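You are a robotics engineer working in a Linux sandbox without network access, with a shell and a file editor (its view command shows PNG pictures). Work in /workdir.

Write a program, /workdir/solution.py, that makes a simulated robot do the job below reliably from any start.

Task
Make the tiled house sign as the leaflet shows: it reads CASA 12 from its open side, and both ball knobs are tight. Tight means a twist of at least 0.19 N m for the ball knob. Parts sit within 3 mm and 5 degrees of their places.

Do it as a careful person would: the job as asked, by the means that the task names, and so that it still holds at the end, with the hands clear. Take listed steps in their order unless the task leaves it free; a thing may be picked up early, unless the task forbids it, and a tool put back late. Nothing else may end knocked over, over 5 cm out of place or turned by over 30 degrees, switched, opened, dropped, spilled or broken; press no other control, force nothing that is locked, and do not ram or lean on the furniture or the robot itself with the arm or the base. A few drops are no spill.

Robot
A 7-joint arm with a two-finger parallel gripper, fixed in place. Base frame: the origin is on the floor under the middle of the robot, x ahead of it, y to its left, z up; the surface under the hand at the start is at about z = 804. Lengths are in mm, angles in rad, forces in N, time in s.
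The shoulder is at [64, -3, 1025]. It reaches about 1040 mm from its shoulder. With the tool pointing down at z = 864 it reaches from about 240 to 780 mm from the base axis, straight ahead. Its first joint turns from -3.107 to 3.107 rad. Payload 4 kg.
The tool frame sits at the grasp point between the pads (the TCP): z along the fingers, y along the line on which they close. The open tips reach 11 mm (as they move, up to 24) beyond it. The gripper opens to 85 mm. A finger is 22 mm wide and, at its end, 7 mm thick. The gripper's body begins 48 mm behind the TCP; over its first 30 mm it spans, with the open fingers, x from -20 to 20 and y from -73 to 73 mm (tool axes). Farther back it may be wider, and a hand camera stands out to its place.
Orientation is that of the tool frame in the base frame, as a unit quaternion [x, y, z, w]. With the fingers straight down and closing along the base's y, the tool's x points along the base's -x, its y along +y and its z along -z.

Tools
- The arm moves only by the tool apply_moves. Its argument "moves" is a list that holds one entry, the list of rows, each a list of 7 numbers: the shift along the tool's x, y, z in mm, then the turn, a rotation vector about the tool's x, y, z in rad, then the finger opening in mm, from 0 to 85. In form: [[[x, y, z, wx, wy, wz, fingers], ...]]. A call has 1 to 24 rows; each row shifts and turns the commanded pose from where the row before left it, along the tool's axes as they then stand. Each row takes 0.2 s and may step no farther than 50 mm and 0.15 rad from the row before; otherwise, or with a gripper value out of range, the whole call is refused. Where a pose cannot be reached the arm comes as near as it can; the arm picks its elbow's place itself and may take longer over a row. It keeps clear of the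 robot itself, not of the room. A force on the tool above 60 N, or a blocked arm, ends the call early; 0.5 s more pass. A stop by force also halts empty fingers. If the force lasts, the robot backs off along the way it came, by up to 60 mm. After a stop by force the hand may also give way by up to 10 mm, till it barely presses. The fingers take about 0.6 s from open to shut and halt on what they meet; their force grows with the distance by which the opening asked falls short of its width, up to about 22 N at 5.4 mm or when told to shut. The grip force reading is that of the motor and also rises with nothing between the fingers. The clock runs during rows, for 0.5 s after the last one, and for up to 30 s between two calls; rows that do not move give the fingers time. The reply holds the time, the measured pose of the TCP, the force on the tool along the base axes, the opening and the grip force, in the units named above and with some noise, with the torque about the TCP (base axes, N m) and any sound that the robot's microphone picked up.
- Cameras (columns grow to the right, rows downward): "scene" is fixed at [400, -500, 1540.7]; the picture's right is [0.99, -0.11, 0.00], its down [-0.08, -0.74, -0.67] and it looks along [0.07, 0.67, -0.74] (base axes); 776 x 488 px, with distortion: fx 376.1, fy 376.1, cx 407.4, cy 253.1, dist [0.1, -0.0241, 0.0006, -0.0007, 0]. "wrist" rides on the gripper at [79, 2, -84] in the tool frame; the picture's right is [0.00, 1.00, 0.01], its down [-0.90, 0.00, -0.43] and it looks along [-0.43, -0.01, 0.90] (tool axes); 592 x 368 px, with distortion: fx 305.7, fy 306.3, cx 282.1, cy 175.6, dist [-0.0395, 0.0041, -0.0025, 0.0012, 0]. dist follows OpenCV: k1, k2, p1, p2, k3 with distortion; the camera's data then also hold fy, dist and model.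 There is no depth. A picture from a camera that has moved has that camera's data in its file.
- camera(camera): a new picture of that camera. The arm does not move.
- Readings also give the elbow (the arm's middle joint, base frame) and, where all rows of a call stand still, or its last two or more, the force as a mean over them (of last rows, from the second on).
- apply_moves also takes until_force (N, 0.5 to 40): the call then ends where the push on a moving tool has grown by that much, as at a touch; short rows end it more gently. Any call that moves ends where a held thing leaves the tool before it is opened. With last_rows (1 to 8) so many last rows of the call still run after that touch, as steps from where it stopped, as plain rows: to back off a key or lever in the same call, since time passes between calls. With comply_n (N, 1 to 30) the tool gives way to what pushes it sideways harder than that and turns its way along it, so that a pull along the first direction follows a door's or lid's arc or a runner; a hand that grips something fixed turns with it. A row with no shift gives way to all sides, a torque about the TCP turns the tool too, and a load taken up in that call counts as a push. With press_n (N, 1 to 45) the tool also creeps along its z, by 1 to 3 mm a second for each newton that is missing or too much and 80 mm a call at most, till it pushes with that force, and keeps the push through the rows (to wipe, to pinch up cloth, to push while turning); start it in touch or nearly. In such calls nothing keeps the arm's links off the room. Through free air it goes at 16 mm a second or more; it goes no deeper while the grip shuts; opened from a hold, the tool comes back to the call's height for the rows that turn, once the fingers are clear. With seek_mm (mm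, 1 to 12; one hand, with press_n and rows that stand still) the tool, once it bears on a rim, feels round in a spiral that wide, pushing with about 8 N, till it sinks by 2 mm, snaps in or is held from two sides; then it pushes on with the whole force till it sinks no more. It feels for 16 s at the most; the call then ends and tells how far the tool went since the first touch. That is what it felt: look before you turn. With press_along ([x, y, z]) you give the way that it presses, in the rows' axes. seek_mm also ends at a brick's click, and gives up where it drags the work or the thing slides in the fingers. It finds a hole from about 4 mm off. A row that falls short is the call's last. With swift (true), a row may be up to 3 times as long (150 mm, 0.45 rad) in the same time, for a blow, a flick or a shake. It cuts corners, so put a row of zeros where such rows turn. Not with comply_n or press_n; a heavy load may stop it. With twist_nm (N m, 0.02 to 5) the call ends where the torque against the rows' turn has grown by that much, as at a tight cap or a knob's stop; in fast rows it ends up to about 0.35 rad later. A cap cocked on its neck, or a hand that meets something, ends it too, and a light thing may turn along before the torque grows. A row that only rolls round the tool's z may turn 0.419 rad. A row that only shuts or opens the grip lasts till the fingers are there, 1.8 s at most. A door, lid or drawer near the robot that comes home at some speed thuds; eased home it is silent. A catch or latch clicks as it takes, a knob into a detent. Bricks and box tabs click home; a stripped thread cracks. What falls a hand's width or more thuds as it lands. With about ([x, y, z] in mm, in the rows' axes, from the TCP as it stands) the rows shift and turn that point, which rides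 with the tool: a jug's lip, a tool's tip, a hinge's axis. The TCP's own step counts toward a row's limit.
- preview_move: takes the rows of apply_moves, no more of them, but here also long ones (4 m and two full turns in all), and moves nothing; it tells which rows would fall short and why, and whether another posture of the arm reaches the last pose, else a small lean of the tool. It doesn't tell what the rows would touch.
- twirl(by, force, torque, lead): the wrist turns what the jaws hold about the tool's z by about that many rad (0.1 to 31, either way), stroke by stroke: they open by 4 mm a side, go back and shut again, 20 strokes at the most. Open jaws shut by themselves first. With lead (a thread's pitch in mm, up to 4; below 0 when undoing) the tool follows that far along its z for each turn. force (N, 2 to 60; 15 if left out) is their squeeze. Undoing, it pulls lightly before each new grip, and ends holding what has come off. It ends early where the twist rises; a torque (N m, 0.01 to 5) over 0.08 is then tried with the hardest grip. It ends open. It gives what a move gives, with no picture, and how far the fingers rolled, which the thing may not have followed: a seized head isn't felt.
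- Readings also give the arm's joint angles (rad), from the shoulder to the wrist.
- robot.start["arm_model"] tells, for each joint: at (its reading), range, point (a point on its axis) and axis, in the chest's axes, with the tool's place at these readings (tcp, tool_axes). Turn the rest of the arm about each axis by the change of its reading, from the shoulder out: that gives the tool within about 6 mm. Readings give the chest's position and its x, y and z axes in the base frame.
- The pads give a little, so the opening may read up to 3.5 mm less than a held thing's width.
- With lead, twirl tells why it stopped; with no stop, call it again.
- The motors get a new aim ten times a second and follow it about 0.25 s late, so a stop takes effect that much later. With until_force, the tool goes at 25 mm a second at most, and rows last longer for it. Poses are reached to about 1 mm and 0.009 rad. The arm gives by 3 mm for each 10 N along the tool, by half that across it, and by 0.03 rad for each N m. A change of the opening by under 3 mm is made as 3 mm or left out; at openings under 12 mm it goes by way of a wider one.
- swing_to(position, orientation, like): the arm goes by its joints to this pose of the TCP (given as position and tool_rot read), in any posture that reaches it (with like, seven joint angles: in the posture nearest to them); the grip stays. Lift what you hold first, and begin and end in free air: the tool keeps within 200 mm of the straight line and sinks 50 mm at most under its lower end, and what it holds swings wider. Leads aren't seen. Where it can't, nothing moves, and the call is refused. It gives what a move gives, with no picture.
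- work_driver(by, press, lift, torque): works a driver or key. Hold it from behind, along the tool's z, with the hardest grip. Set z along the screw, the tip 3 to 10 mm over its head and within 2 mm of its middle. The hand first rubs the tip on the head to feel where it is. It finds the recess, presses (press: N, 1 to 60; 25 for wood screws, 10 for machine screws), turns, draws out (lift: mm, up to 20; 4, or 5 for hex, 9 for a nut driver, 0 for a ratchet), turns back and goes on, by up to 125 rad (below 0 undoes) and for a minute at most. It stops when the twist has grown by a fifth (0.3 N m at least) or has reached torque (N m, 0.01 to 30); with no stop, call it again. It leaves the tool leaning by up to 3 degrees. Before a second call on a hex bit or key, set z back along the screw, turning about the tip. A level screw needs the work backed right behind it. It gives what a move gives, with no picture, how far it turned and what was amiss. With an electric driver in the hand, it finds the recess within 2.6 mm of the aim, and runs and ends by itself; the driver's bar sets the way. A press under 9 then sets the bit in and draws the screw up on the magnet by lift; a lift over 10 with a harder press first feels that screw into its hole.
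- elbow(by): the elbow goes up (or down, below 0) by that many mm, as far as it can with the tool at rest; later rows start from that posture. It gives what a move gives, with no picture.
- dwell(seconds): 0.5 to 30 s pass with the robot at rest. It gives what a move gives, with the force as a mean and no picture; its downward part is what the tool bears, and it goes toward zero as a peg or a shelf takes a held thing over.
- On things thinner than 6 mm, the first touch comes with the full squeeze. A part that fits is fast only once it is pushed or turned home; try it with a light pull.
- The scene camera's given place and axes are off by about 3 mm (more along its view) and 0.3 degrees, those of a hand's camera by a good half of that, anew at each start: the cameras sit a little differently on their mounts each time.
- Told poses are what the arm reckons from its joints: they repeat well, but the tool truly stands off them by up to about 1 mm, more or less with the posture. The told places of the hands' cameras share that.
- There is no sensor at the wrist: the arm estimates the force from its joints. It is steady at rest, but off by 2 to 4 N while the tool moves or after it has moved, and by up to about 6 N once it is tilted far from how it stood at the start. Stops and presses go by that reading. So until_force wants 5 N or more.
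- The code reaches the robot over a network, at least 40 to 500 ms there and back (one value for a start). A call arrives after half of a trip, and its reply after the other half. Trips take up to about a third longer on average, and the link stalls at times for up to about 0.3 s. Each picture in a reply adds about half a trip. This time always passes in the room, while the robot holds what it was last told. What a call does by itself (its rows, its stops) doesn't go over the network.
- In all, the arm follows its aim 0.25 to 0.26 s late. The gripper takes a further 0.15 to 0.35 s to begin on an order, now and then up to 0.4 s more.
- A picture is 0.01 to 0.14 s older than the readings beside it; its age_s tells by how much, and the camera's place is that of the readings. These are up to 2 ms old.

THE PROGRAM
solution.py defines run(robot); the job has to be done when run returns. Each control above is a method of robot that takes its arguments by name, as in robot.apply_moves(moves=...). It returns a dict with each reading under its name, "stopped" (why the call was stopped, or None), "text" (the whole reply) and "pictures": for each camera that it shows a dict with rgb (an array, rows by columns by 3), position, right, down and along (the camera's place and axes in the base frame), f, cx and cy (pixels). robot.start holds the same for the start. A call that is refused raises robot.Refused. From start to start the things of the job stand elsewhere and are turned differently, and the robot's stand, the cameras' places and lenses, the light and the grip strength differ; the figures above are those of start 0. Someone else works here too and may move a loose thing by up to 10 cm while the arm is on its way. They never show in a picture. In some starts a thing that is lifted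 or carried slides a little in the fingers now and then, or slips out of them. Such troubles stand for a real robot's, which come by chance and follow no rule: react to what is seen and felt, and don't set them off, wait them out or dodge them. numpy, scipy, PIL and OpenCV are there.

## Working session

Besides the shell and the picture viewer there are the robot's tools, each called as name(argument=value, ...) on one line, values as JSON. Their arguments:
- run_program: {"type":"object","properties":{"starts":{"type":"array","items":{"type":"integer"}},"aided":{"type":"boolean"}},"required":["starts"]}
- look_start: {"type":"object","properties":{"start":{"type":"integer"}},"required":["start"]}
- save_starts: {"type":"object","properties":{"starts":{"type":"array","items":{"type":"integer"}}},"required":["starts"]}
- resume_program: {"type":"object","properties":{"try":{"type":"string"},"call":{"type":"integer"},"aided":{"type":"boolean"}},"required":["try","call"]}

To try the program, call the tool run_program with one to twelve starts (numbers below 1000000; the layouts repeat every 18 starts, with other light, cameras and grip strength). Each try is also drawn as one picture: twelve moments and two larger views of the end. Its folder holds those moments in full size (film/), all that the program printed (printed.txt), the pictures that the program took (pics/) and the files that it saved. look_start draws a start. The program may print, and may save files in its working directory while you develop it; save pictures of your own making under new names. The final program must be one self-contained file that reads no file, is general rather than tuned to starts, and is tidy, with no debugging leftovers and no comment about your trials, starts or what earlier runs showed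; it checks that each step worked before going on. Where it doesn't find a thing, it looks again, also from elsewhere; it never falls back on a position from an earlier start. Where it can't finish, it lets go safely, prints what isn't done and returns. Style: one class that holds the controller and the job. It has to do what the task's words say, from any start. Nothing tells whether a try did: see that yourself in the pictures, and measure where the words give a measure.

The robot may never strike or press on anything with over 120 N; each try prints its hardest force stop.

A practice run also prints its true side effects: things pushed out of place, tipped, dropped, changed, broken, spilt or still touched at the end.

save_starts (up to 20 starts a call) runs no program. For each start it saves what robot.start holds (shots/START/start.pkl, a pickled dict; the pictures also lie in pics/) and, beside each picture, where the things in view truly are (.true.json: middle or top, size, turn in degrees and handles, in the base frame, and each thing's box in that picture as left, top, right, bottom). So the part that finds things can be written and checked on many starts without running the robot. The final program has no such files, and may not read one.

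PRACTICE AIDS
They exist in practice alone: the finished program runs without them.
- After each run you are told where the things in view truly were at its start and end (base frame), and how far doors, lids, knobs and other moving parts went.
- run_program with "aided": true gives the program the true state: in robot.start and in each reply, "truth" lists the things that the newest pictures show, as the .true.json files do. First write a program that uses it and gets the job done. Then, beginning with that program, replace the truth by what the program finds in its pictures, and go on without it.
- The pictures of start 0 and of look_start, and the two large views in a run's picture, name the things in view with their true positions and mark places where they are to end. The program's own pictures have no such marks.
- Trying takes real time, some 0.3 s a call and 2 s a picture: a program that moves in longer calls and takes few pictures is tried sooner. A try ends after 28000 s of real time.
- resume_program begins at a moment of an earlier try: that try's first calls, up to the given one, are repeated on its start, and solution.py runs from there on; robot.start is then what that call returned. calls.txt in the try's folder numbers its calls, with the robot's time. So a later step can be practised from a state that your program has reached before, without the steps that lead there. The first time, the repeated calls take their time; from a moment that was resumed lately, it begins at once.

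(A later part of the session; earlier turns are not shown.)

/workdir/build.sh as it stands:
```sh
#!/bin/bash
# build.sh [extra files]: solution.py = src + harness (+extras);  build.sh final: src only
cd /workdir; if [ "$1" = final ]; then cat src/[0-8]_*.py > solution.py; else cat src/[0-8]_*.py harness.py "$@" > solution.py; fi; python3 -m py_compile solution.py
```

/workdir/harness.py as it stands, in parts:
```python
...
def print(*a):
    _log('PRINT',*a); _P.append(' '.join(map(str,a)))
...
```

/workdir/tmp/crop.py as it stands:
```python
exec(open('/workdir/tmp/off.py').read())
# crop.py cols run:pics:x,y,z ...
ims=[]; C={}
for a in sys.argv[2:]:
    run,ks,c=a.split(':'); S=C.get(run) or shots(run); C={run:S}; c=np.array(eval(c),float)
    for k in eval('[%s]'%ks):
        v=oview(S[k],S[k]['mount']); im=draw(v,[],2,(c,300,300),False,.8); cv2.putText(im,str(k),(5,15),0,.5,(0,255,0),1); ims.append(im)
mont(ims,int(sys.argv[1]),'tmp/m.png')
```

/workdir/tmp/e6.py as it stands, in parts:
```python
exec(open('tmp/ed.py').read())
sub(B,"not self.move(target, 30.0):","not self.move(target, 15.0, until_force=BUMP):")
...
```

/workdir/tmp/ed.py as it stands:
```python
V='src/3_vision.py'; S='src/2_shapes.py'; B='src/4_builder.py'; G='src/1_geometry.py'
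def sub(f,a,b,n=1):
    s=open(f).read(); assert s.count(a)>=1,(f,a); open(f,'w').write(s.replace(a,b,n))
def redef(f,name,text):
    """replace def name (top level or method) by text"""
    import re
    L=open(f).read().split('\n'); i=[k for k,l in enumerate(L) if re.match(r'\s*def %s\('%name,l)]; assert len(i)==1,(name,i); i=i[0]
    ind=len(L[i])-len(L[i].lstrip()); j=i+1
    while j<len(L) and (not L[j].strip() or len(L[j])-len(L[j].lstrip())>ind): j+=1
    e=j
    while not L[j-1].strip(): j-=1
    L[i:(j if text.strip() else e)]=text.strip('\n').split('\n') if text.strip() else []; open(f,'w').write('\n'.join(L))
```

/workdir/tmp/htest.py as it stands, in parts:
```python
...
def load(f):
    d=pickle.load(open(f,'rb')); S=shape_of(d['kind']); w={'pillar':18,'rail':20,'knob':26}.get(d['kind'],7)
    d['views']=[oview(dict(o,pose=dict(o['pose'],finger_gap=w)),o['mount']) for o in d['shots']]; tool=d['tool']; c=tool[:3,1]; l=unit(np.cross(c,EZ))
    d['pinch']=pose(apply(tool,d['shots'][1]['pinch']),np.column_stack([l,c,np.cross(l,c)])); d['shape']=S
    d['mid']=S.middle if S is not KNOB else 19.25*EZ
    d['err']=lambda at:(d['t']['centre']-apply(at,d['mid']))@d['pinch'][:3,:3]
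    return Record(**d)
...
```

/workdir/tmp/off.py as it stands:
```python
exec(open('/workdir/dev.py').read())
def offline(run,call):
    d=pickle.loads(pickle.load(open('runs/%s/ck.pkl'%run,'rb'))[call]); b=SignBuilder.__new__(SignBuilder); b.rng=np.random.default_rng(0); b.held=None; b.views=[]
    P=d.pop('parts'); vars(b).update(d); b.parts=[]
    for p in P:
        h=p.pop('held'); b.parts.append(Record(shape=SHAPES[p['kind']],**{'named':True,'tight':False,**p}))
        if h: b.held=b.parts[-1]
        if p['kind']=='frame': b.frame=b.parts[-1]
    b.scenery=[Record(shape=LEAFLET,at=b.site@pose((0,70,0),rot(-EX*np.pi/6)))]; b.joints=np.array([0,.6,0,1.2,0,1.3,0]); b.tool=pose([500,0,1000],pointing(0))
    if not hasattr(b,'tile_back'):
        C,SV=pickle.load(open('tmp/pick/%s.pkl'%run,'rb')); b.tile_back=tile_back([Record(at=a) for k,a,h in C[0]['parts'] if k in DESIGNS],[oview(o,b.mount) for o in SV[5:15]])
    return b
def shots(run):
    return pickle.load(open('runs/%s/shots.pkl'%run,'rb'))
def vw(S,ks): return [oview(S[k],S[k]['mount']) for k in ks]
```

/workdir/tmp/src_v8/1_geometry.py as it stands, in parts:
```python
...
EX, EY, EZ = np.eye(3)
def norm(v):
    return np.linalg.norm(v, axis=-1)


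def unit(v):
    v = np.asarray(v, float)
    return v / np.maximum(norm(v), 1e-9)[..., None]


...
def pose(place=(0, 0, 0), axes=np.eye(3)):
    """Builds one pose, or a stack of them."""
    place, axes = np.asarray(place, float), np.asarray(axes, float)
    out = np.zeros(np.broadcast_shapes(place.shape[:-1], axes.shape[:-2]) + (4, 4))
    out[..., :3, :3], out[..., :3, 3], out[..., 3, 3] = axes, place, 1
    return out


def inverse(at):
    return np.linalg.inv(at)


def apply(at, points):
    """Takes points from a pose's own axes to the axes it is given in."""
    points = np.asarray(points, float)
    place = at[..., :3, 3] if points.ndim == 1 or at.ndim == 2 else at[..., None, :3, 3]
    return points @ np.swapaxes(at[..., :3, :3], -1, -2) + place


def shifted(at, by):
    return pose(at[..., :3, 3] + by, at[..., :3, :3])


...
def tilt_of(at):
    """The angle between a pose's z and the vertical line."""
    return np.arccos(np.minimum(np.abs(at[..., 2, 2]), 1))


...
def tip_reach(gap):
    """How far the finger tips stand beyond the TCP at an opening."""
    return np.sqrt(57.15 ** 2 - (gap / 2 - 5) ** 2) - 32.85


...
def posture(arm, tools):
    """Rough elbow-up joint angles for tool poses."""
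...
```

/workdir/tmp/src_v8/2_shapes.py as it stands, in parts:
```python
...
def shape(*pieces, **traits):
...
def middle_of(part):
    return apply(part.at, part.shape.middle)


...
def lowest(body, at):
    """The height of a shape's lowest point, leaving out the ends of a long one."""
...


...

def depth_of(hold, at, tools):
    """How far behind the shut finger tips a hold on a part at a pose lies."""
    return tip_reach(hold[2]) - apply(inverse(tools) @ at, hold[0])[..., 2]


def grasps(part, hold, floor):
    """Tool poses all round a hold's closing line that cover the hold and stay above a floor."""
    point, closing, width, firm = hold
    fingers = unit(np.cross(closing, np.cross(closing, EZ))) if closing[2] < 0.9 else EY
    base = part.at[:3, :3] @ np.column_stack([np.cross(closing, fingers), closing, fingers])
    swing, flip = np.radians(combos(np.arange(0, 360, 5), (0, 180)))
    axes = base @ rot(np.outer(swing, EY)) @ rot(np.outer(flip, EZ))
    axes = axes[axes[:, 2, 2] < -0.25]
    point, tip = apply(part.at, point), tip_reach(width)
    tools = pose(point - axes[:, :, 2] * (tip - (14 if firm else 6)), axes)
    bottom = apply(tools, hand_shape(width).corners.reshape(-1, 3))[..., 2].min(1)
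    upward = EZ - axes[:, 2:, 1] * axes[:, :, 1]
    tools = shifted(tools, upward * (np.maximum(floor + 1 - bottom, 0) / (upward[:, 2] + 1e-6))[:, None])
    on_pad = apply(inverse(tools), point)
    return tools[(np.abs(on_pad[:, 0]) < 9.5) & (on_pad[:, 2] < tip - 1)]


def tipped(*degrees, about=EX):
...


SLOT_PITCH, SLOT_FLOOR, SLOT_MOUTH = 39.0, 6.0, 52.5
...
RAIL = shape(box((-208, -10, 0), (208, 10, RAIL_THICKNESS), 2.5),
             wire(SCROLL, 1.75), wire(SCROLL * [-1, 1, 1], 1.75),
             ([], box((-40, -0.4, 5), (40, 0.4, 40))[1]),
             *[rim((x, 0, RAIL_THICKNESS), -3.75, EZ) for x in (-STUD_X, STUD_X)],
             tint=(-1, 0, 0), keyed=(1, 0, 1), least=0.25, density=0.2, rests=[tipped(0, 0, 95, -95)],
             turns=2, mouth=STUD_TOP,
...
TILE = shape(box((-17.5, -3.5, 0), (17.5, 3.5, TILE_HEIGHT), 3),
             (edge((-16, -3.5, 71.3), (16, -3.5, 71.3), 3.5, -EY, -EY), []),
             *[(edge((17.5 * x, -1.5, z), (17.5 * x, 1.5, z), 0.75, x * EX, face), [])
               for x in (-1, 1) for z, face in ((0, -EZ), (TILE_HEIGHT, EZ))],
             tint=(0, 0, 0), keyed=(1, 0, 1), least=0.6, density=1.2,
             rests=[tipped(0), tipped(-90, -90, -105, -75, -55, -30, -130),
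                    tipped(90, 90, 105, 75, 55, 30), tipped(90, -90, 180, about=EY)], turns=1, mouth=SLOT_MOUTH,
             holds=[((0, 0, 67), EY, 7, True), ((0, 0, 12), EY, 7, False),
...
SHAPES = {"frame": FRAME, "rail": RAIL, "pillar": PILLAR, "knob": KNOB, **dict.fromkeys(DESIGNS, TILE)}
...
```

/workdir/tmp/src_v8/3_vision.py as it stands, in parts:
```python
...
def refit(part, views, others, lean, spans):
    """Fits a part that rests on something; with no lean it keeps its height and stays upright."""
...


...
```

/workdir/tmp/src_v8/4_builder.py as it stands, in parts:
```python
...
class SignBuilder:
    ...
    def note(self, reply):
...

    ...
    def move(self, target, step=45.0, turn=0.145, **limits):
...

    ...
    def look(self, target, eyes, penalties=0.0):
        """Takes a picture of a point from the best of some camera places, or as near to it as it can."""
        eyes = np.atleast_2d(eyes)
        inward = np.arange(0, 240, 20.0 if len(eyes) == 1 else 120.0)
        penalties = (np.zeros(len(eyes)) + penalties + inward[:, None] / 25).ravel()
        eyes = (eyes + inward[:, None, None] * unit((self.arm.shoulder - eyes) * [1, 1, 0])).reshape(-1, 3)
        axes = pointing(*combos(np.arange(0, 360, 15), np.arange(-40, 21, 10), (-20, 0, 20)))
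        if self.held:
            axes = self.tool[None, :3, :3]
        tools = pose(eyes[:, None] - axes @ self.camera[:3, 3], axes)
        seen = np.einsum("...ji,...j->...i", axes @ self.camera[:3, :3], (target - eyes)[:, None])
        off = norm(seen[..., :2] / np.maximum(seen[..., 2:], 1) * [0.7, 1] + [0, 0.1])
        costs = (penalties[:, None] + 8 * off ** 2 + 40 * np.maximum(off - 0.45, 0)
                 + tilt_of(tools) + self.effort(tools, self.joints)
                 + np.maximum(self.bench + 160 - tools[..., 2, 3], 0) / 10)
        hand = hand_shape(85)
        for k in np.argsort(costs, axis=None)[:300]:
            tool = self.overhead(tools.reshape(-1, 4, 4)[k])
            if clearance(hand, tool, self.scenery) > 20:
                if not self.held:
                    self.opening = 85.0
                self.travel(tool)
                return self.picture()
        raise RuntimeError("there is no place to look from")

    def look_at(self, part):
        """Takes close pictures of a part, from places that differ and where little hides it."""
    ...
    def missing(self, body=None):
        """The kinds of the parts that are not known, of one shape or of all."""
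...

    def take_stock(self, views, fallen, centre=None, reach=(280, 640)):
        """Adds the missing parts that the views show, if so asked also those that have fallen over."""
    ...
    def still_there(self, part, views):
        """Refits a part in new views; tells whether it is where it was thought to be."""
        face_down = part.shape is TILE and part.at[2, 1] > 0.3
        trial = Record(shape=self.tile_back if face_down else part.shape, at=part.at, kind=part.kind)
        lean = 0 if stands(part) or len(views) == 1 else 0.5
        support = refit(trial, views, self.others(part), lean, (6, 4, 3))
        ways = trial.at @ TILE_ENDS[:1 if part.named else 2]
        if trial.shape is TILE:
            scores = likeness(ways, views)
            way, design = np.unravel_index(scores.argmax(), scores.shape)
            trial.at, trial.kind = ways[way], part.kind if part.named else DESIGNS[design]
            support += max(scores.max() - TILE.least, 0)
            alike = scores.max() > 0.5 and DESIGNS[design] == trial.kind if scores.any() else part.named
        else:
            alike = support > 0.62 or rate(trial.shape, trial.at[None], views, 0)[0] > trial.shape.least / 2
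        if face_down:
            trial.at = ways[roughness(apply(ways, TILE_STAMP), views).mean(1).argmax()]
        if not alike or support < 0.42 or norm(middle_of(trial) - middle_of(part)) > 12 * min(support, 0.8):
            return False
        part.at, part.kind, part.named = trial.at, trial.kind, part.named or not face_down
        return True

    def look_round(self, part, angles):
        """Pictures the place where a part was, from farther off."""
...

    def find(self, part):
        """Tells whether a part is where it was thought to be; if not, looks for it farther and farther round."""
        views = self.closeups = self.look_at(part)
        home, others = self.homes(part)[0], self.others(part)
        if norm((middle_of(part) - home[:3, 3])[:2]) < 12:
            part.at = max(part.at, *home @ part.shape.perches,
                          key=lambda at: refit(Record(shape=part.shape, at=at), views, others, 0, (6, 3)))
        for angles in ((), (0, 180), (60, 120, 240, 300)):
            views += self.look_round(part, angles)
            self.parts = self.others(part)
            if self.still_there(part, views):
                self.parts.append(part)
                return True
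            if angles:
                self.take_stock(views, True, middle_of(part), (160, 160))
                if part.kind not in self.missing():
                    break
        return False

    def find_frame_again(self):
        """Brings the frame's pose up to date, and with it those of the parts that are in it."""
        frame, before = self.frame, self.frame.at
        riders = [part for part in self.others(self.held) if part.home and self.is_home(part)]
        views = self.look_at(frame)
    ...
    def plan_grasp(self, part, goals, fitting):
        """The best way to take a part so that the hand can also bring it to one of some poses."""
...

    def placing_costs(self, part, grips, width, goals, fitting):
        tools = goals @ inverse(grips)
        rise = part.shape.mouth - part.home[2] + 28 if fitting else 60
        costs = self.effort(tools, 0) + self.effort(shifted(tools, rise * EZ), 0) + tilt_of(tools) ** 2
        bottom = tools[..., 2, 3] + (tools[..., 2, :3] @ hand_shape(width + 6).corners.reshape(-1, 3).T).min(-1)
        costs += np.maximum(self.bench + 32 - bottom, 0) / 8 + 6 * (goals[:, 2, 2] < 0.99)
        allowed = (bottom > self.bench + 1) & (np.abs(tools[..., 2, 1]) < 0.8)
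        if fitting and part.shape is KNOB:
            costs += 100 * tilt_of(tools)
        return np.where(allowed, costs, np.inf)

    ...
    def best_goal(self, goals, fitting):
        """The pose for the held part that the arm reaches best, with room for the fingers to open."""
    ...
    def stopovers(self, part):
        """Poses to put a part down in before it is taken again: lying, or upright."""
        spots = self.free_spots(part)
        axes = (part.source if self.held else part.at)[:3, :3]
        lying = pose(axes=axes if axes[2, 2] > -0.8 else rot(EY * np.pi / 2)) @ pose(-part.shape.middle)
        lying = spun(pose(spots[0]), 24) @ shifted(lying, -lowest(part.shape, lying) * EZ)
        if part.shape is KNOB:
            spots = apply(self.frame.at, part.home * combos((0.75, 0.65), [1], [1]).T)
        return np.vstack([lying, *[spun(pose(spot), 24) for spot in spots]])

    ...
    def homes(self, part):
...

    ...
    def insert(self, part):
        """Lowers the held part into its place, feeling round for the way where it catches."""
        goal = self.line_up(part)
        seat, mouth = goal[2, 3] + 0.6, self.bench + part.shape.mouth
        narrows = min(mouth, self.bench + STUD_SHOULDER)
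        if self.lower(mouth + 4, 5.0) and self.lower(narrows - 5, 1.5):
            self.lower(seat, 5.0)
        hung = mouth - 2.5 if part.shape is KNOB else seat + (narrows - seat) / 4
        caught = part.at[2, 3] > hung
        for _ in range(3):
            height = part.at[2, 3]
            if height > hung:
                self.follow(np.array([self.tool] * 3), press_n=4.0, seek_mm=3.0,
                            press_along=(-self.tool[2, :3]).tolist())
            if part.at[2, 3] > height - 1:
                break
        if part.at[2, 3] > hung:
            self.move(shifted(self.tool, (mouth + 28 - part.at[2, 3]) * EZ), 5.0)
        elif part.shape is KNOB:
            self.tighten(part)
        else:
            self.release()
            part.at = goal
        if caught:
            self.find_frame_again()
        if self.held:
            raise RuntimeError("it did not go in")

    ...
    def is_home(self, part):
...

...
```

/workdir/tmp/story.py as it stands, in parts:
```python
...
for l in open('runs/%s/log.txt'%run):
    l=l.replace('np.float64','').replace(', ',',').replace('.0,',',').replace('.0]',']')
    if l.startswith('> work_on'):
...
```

View /workdir/tmp/m.png

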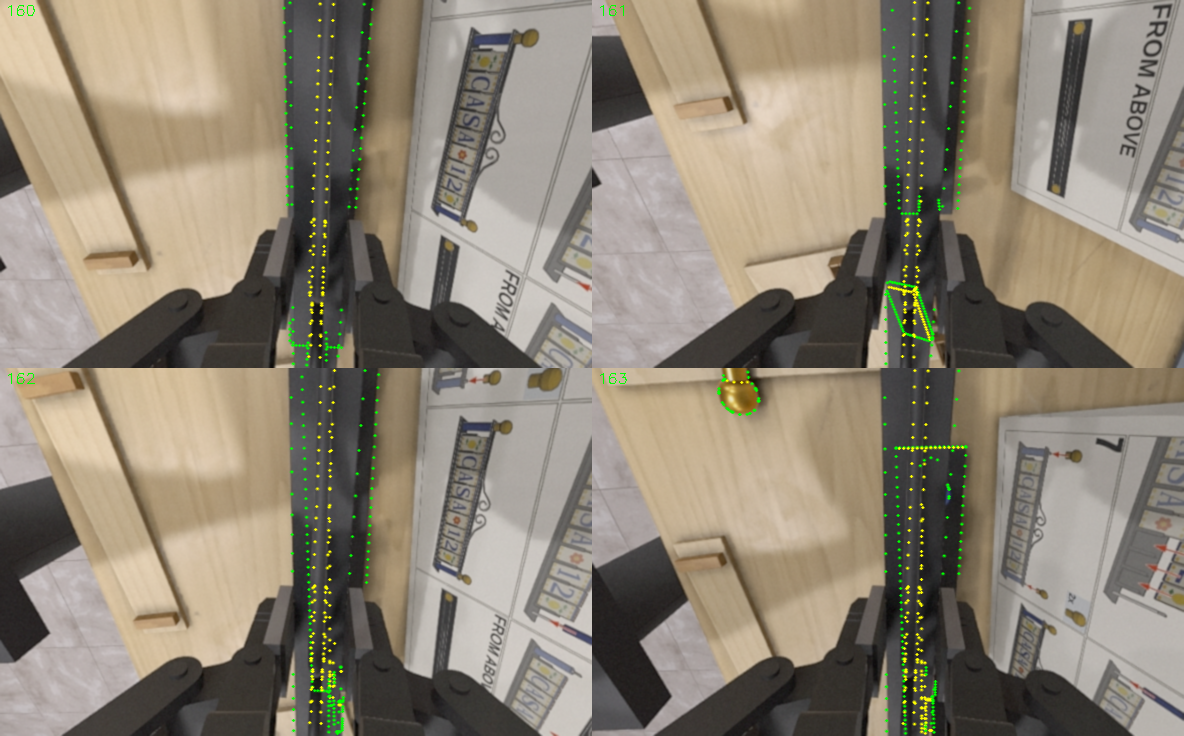

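```bash
cd /workdir && grep -h "'frame'" runs/02[4-9]_*/log.txt | sed -E 's/np.float64//g' | cut -d, -f2 | tr -d '() ' | sort | tr '\n' ' '; cat > tmp/e7.py <<'E'
exec(open('tmp/ed.py').read())
redef(S,'depth_of','''
def cover(hold, at, tools):
    """How far inside the pads' edges a hold on a part at a pose lies once the fingers are shut."""
    on_pad = apply(inverse(tools) @ at, hold[0])
    return np.minimum(tip_reach(hold[2]) - on_pad[..., 2], 11 - np.abs(on_pad[..., 0]))
''')
sub(S,'''    point, tip = apply(part.at, point), tip_reach(width)
    tools = pose(point - axes[:, :, 2] * (tip - (14 if firm else 6)), axes)
''','''    tools = pose(apply(part.at, point) - axes[:, :, 2] * (tip_reach(width) - (14 if firm else 6)), axes)
''')
sub(S,'''    on_pad = apply(inverse(tools), point)
    return tools[(np.abs(on_pad[:, 0]) < 9.5) & (on_pad[:, 2] < tip - 1)]
''','''    asides = np.arange(-8.0, 9)[:, None]
    tools = shifted(tools, asides[..., None] * np.cross(axes[:, :, 1], EZ))
    merits = np.minimum(cover(hold, part.at, tools), 4) - 0.1 * np.abs(asides)
    tools = tools[merits.argmax(0), np.arange(len(axes))]
    return tools[cover(hold, part.at, tools) > 1]
''')
sub(B,"depth_of(","cover(",9)
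sub(B,'''        costs += np.maximum(self.bench + 32 - bottom, 0) / 8 + 6 * (goals[:, 2, 2] < 0.99)
''','''        endwise = np.abs((goals[:, :2, 2] * unit(goals[:, :2, 3])).sum(1))
        costs += np.maximum(self.bench + 32 - bottom, 0) / 8 + 6 * (goals[:, 2, 2] < 0.99) + 4 * endwise
''')
sub(B,'''    def placing_costs(self, part, grips, width, goals, fitting):
''','''    def placing_costs(self, part, grips, width, goals, fitting):
        """Costs of bringing a part to goals; lying is a last resort, and then best across the arm."""
''')
sub(B,"shifted(lying, -lowest(part.shape, lying) * EZ)","shifted(lying, (4 - lowest(part.shape, lying)) * EZ)")
sub(S,"tipped(90, -90, 180, about=EY)], turns=1, mouth=SLOT_MOUTH,","tipped(90, -90, 180, about=EY),\n                    tipped(20, -20, 40, -40, 60, -60, about=EY)], turns=1, mouth=SLOT_MOUTH,")
sub(B,"support += max(scores.max() - TILE.least, 0)","support += max(scores.max() - TILE.least, 0) - 0.35 * (len(part.misses) > 1)")
sub(B,'''        off = norm(seen[..., :2] / np.maximum(seen[..., 2:], 1) * [0.7, 1] + [0, 0.1])
''','''        right, down = np.moveaxis(seen[..., :2] / np.maximum(seen[..., 2:], 1), -1, 0)
        off = np.hypot(1.5 * (np.abs(right) - 0.4) if self.held else 0.7 * right, down + 0.1)
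''')
sub(B,'''or as near to it as it can."""
        eyes =''','''or as near to it as it can.

        A held part is not turned, and the camera looks past it.
        """
        eyes =''')
sub(B,'''        if part.at[2, 3] > hung:
            self.move(''','''        if part.at[2, 3] > (mouth - 5 if part.shape is RAIL else hung):
            self.move(''')
redef(B,'find','''
    def find(self, part):
        """Tells whether a part is where it was thought to be; if not, looks for it farther and farther round."""
        views = self.closeups = self.look_at(part)
        home, others = self.homes(part)[0], self.others(part)
        if norm((middle_of(part) - home[:3, 3])[:2]) < 12:
            part.at = max(part.at, *home @ part.shape.perches,
                          key=lambda at: refit(Record(shape=part.shape, at=at), views, others, 0, (6, 3)))
        if self.still_there(part, views):
            return True
        if self.is_home(part):
            self.find_frame_again()
        for angles in ((0, 180), (60, 120, 240, 300)):
            views += self.look_round(part, angles)
            self.parts = self.others(part)
            if self.still_there(part, views):
                self.parts.append(part)
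                return True
            self.take_stock(views, True, middle_of(part), (160, 160))
            if part.kind not in self.missing():
                break
        return False
''')
E
python3 tmp/e7.py; cat > tmp/p2.py <<'E'
exec(open('/workdir/tmp/off.py').read())
for a in sys.argv[1:]:
    run,k,kind=a.split(':'); k=int(k); S=shots(run); ck=pickle.load(open('runs/%s/ck.pkl'%run,'rb')); b=offline(run,min(ck)); b.views=vw(S,range(5,15)); b.closeups=vw(S,[k,k+1]); b.note(S[k+1]['pose'])
    b.parts=[Record(kind=n,at=at,shape=SHAPES[n],home=None,misses=[],tries=1) for n,at,h in S[k+2]['parts']]; p=max([p for p in b.parts if p.kind==kind],key=lambda p:tilt_of(p.at)); p.home=(0,0,6)
    G=b.stopovers(p)
    try: plan=b.plan_grasp(p,G[:48],False)
    except RuntimeError as e: print(a,e); continue
    p.grip=inverse(plan.tool)@p.at; p.width=plan.hold[2]; b.held=p; b.joints=posture(b.arm,plan.tool); g=b.best_goal(G,False)
    print(a,'cost %.1f tilt %.0f cover %.1f'%(plan.cost,np.degrees(tilt_of(plan.tool)),cover(plan.hold,p.at,plan.tool)),'h %.1f'%(lowest(p.shape,p.at)-b.bench),'from',p.at[:3,3].round(),p.at[:3,2].round(1),'to',g[:3,3].round(),g[:3,2].round(1))
E
python3 tmp/p2.py 029_start20:71:A 029_start25:50:1 029_start25:55:1 029_start31:59:A 029_start31:62:A 029_start31:71:A 029_start31:223:2; python3 tmp/crop.py 4 029_start31:62,65,68,71:500,-40,812 029_start20:71,72:607,-255,818 029_start25:58,60:510,90,801
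```

```text
0.65 0.73 0.75 0.75 0.81 0.82 0.82 0.85 0.85 0.86 0.88 0.89 0.89 0.89 0.9 0.9 0.9 0.9 0.9 0.9 0.91 0.91 0.91 0.91 0.92 0.93 0.93 0.93 0.93 0.94 0.98 0.99 1.02 1.04 1.05 029_start20:71:A the hand cannot get at it
029_start25:50:1 the hand cannot get at it
029_start25:55:1 cost 11.9 tilt 1 cover 1.7 h -1.2 from [527. 135. 801.] [-1.  -0.2  0. ] to [510.  90. 806.] [-0.2  1.   0. ]
029_start31:59:A cost 11.9 tilt 11 cover 3.9 h 1.2 from [454. 458. 827.] [ 0.3  0.9 -0.2] to [ 497. -131.  830.] [ 0.3  0.9 -0.2]
029_start31:62:A cost 5.3 tilt 25 cover 2.7 h 0.3 from [ 470. -104.  819.] [ 1.   0.2 -0.1] to [507. -95. 809.] [0. 0. 1.]
029_start31:71:A cost 7.6 tilt 45 cover 1.3 h 0.2 from [504. -17. 813.] [-0.3  1.  -0. ] to [507. -95. 809.] [0. 0. 1.]
029_start31:223:2 cost 11.8 tilt 1 cover 2.4 h 1.0 from [ 522. -149.  813.] [-1.   0.2 -0. ] to [ 497. -123.  816.] [-0.2 -1.  -0. ]
```

View /workdir/tmp/m.png

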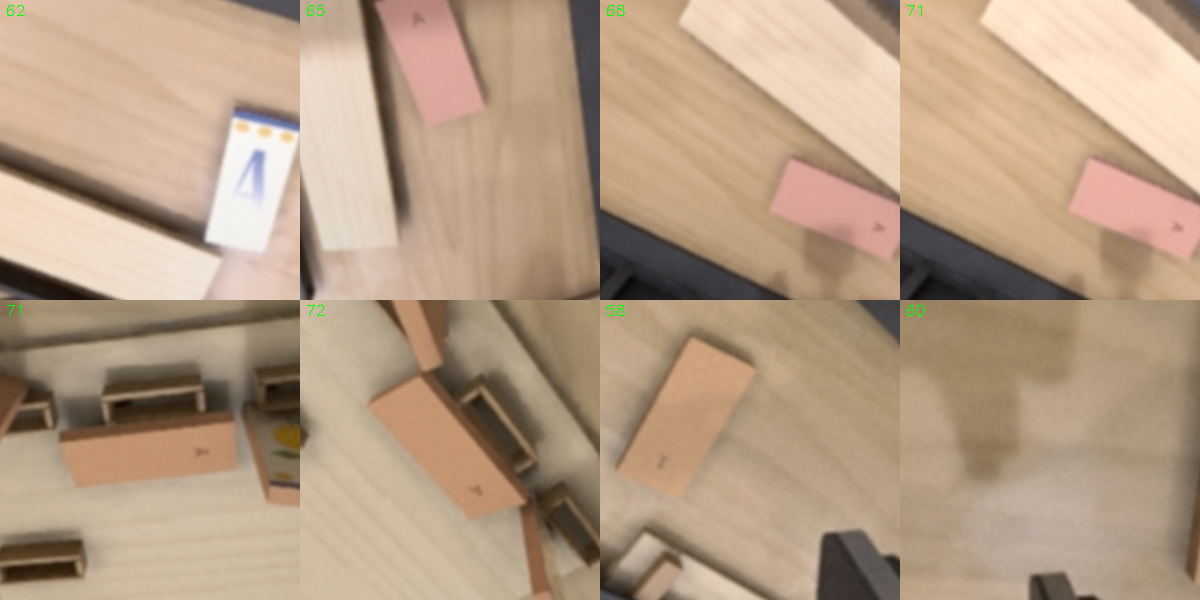

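```bash
cd /workdir && ls src tmp | head -80 && wc -l src/* && ./build.sh && python3 tmp/smoke.py 13 job 2>&1 | tail -20
```

```text
src:
0_head.py
1_geometry.py
2_shapes.py
3_vision.py
4_builder.py

tmp:
a1.py
a2.py
a3.py
a4.py
a5.py
a6.py
art.txt
b1.py
b2.py
c1.py
c1.txt
c2.py
c2.txt
c3.py
c4.py
collect.py
crop.py
det0.pkl
det1.pkl
det12.pkl
det13.pkl
det14.pkl
det17.pkl
det2.pkl
det3.pkl
det4.pkl
det5.pkl
det6.pkl
det9.pkl
drop.py
dtest.py
e1.py
e2.py
e3.py
e4.py
e5.py
e6.py
e7.py
ed.py
f2.py
f3.py
faces.pkl
fall
fit0.pkl
fit1.pkl
fit12.pkl
fit13.pkl
fit14.pkl
fit17.pkl
fit2.pkl
fit3.pkl
fit4.pkl
fit5.pkl
fit6.pkl
fit9.pkl
fm.py
fr0.pkl
fset.py
ftest.py
geo.py
h1.py
h2.py
h3.py
hand
hset.py
htest.py
hview.py
k1.py
k2.py
kn
l1.py
layouts.pkl
   16 src/0_head.py
  140 src/1_geometry.py
  230 src/2_shapes.py
  389 src/3_vision.py
  696 src/4_builder.py
 1471 total
The sign is finished. x1
```

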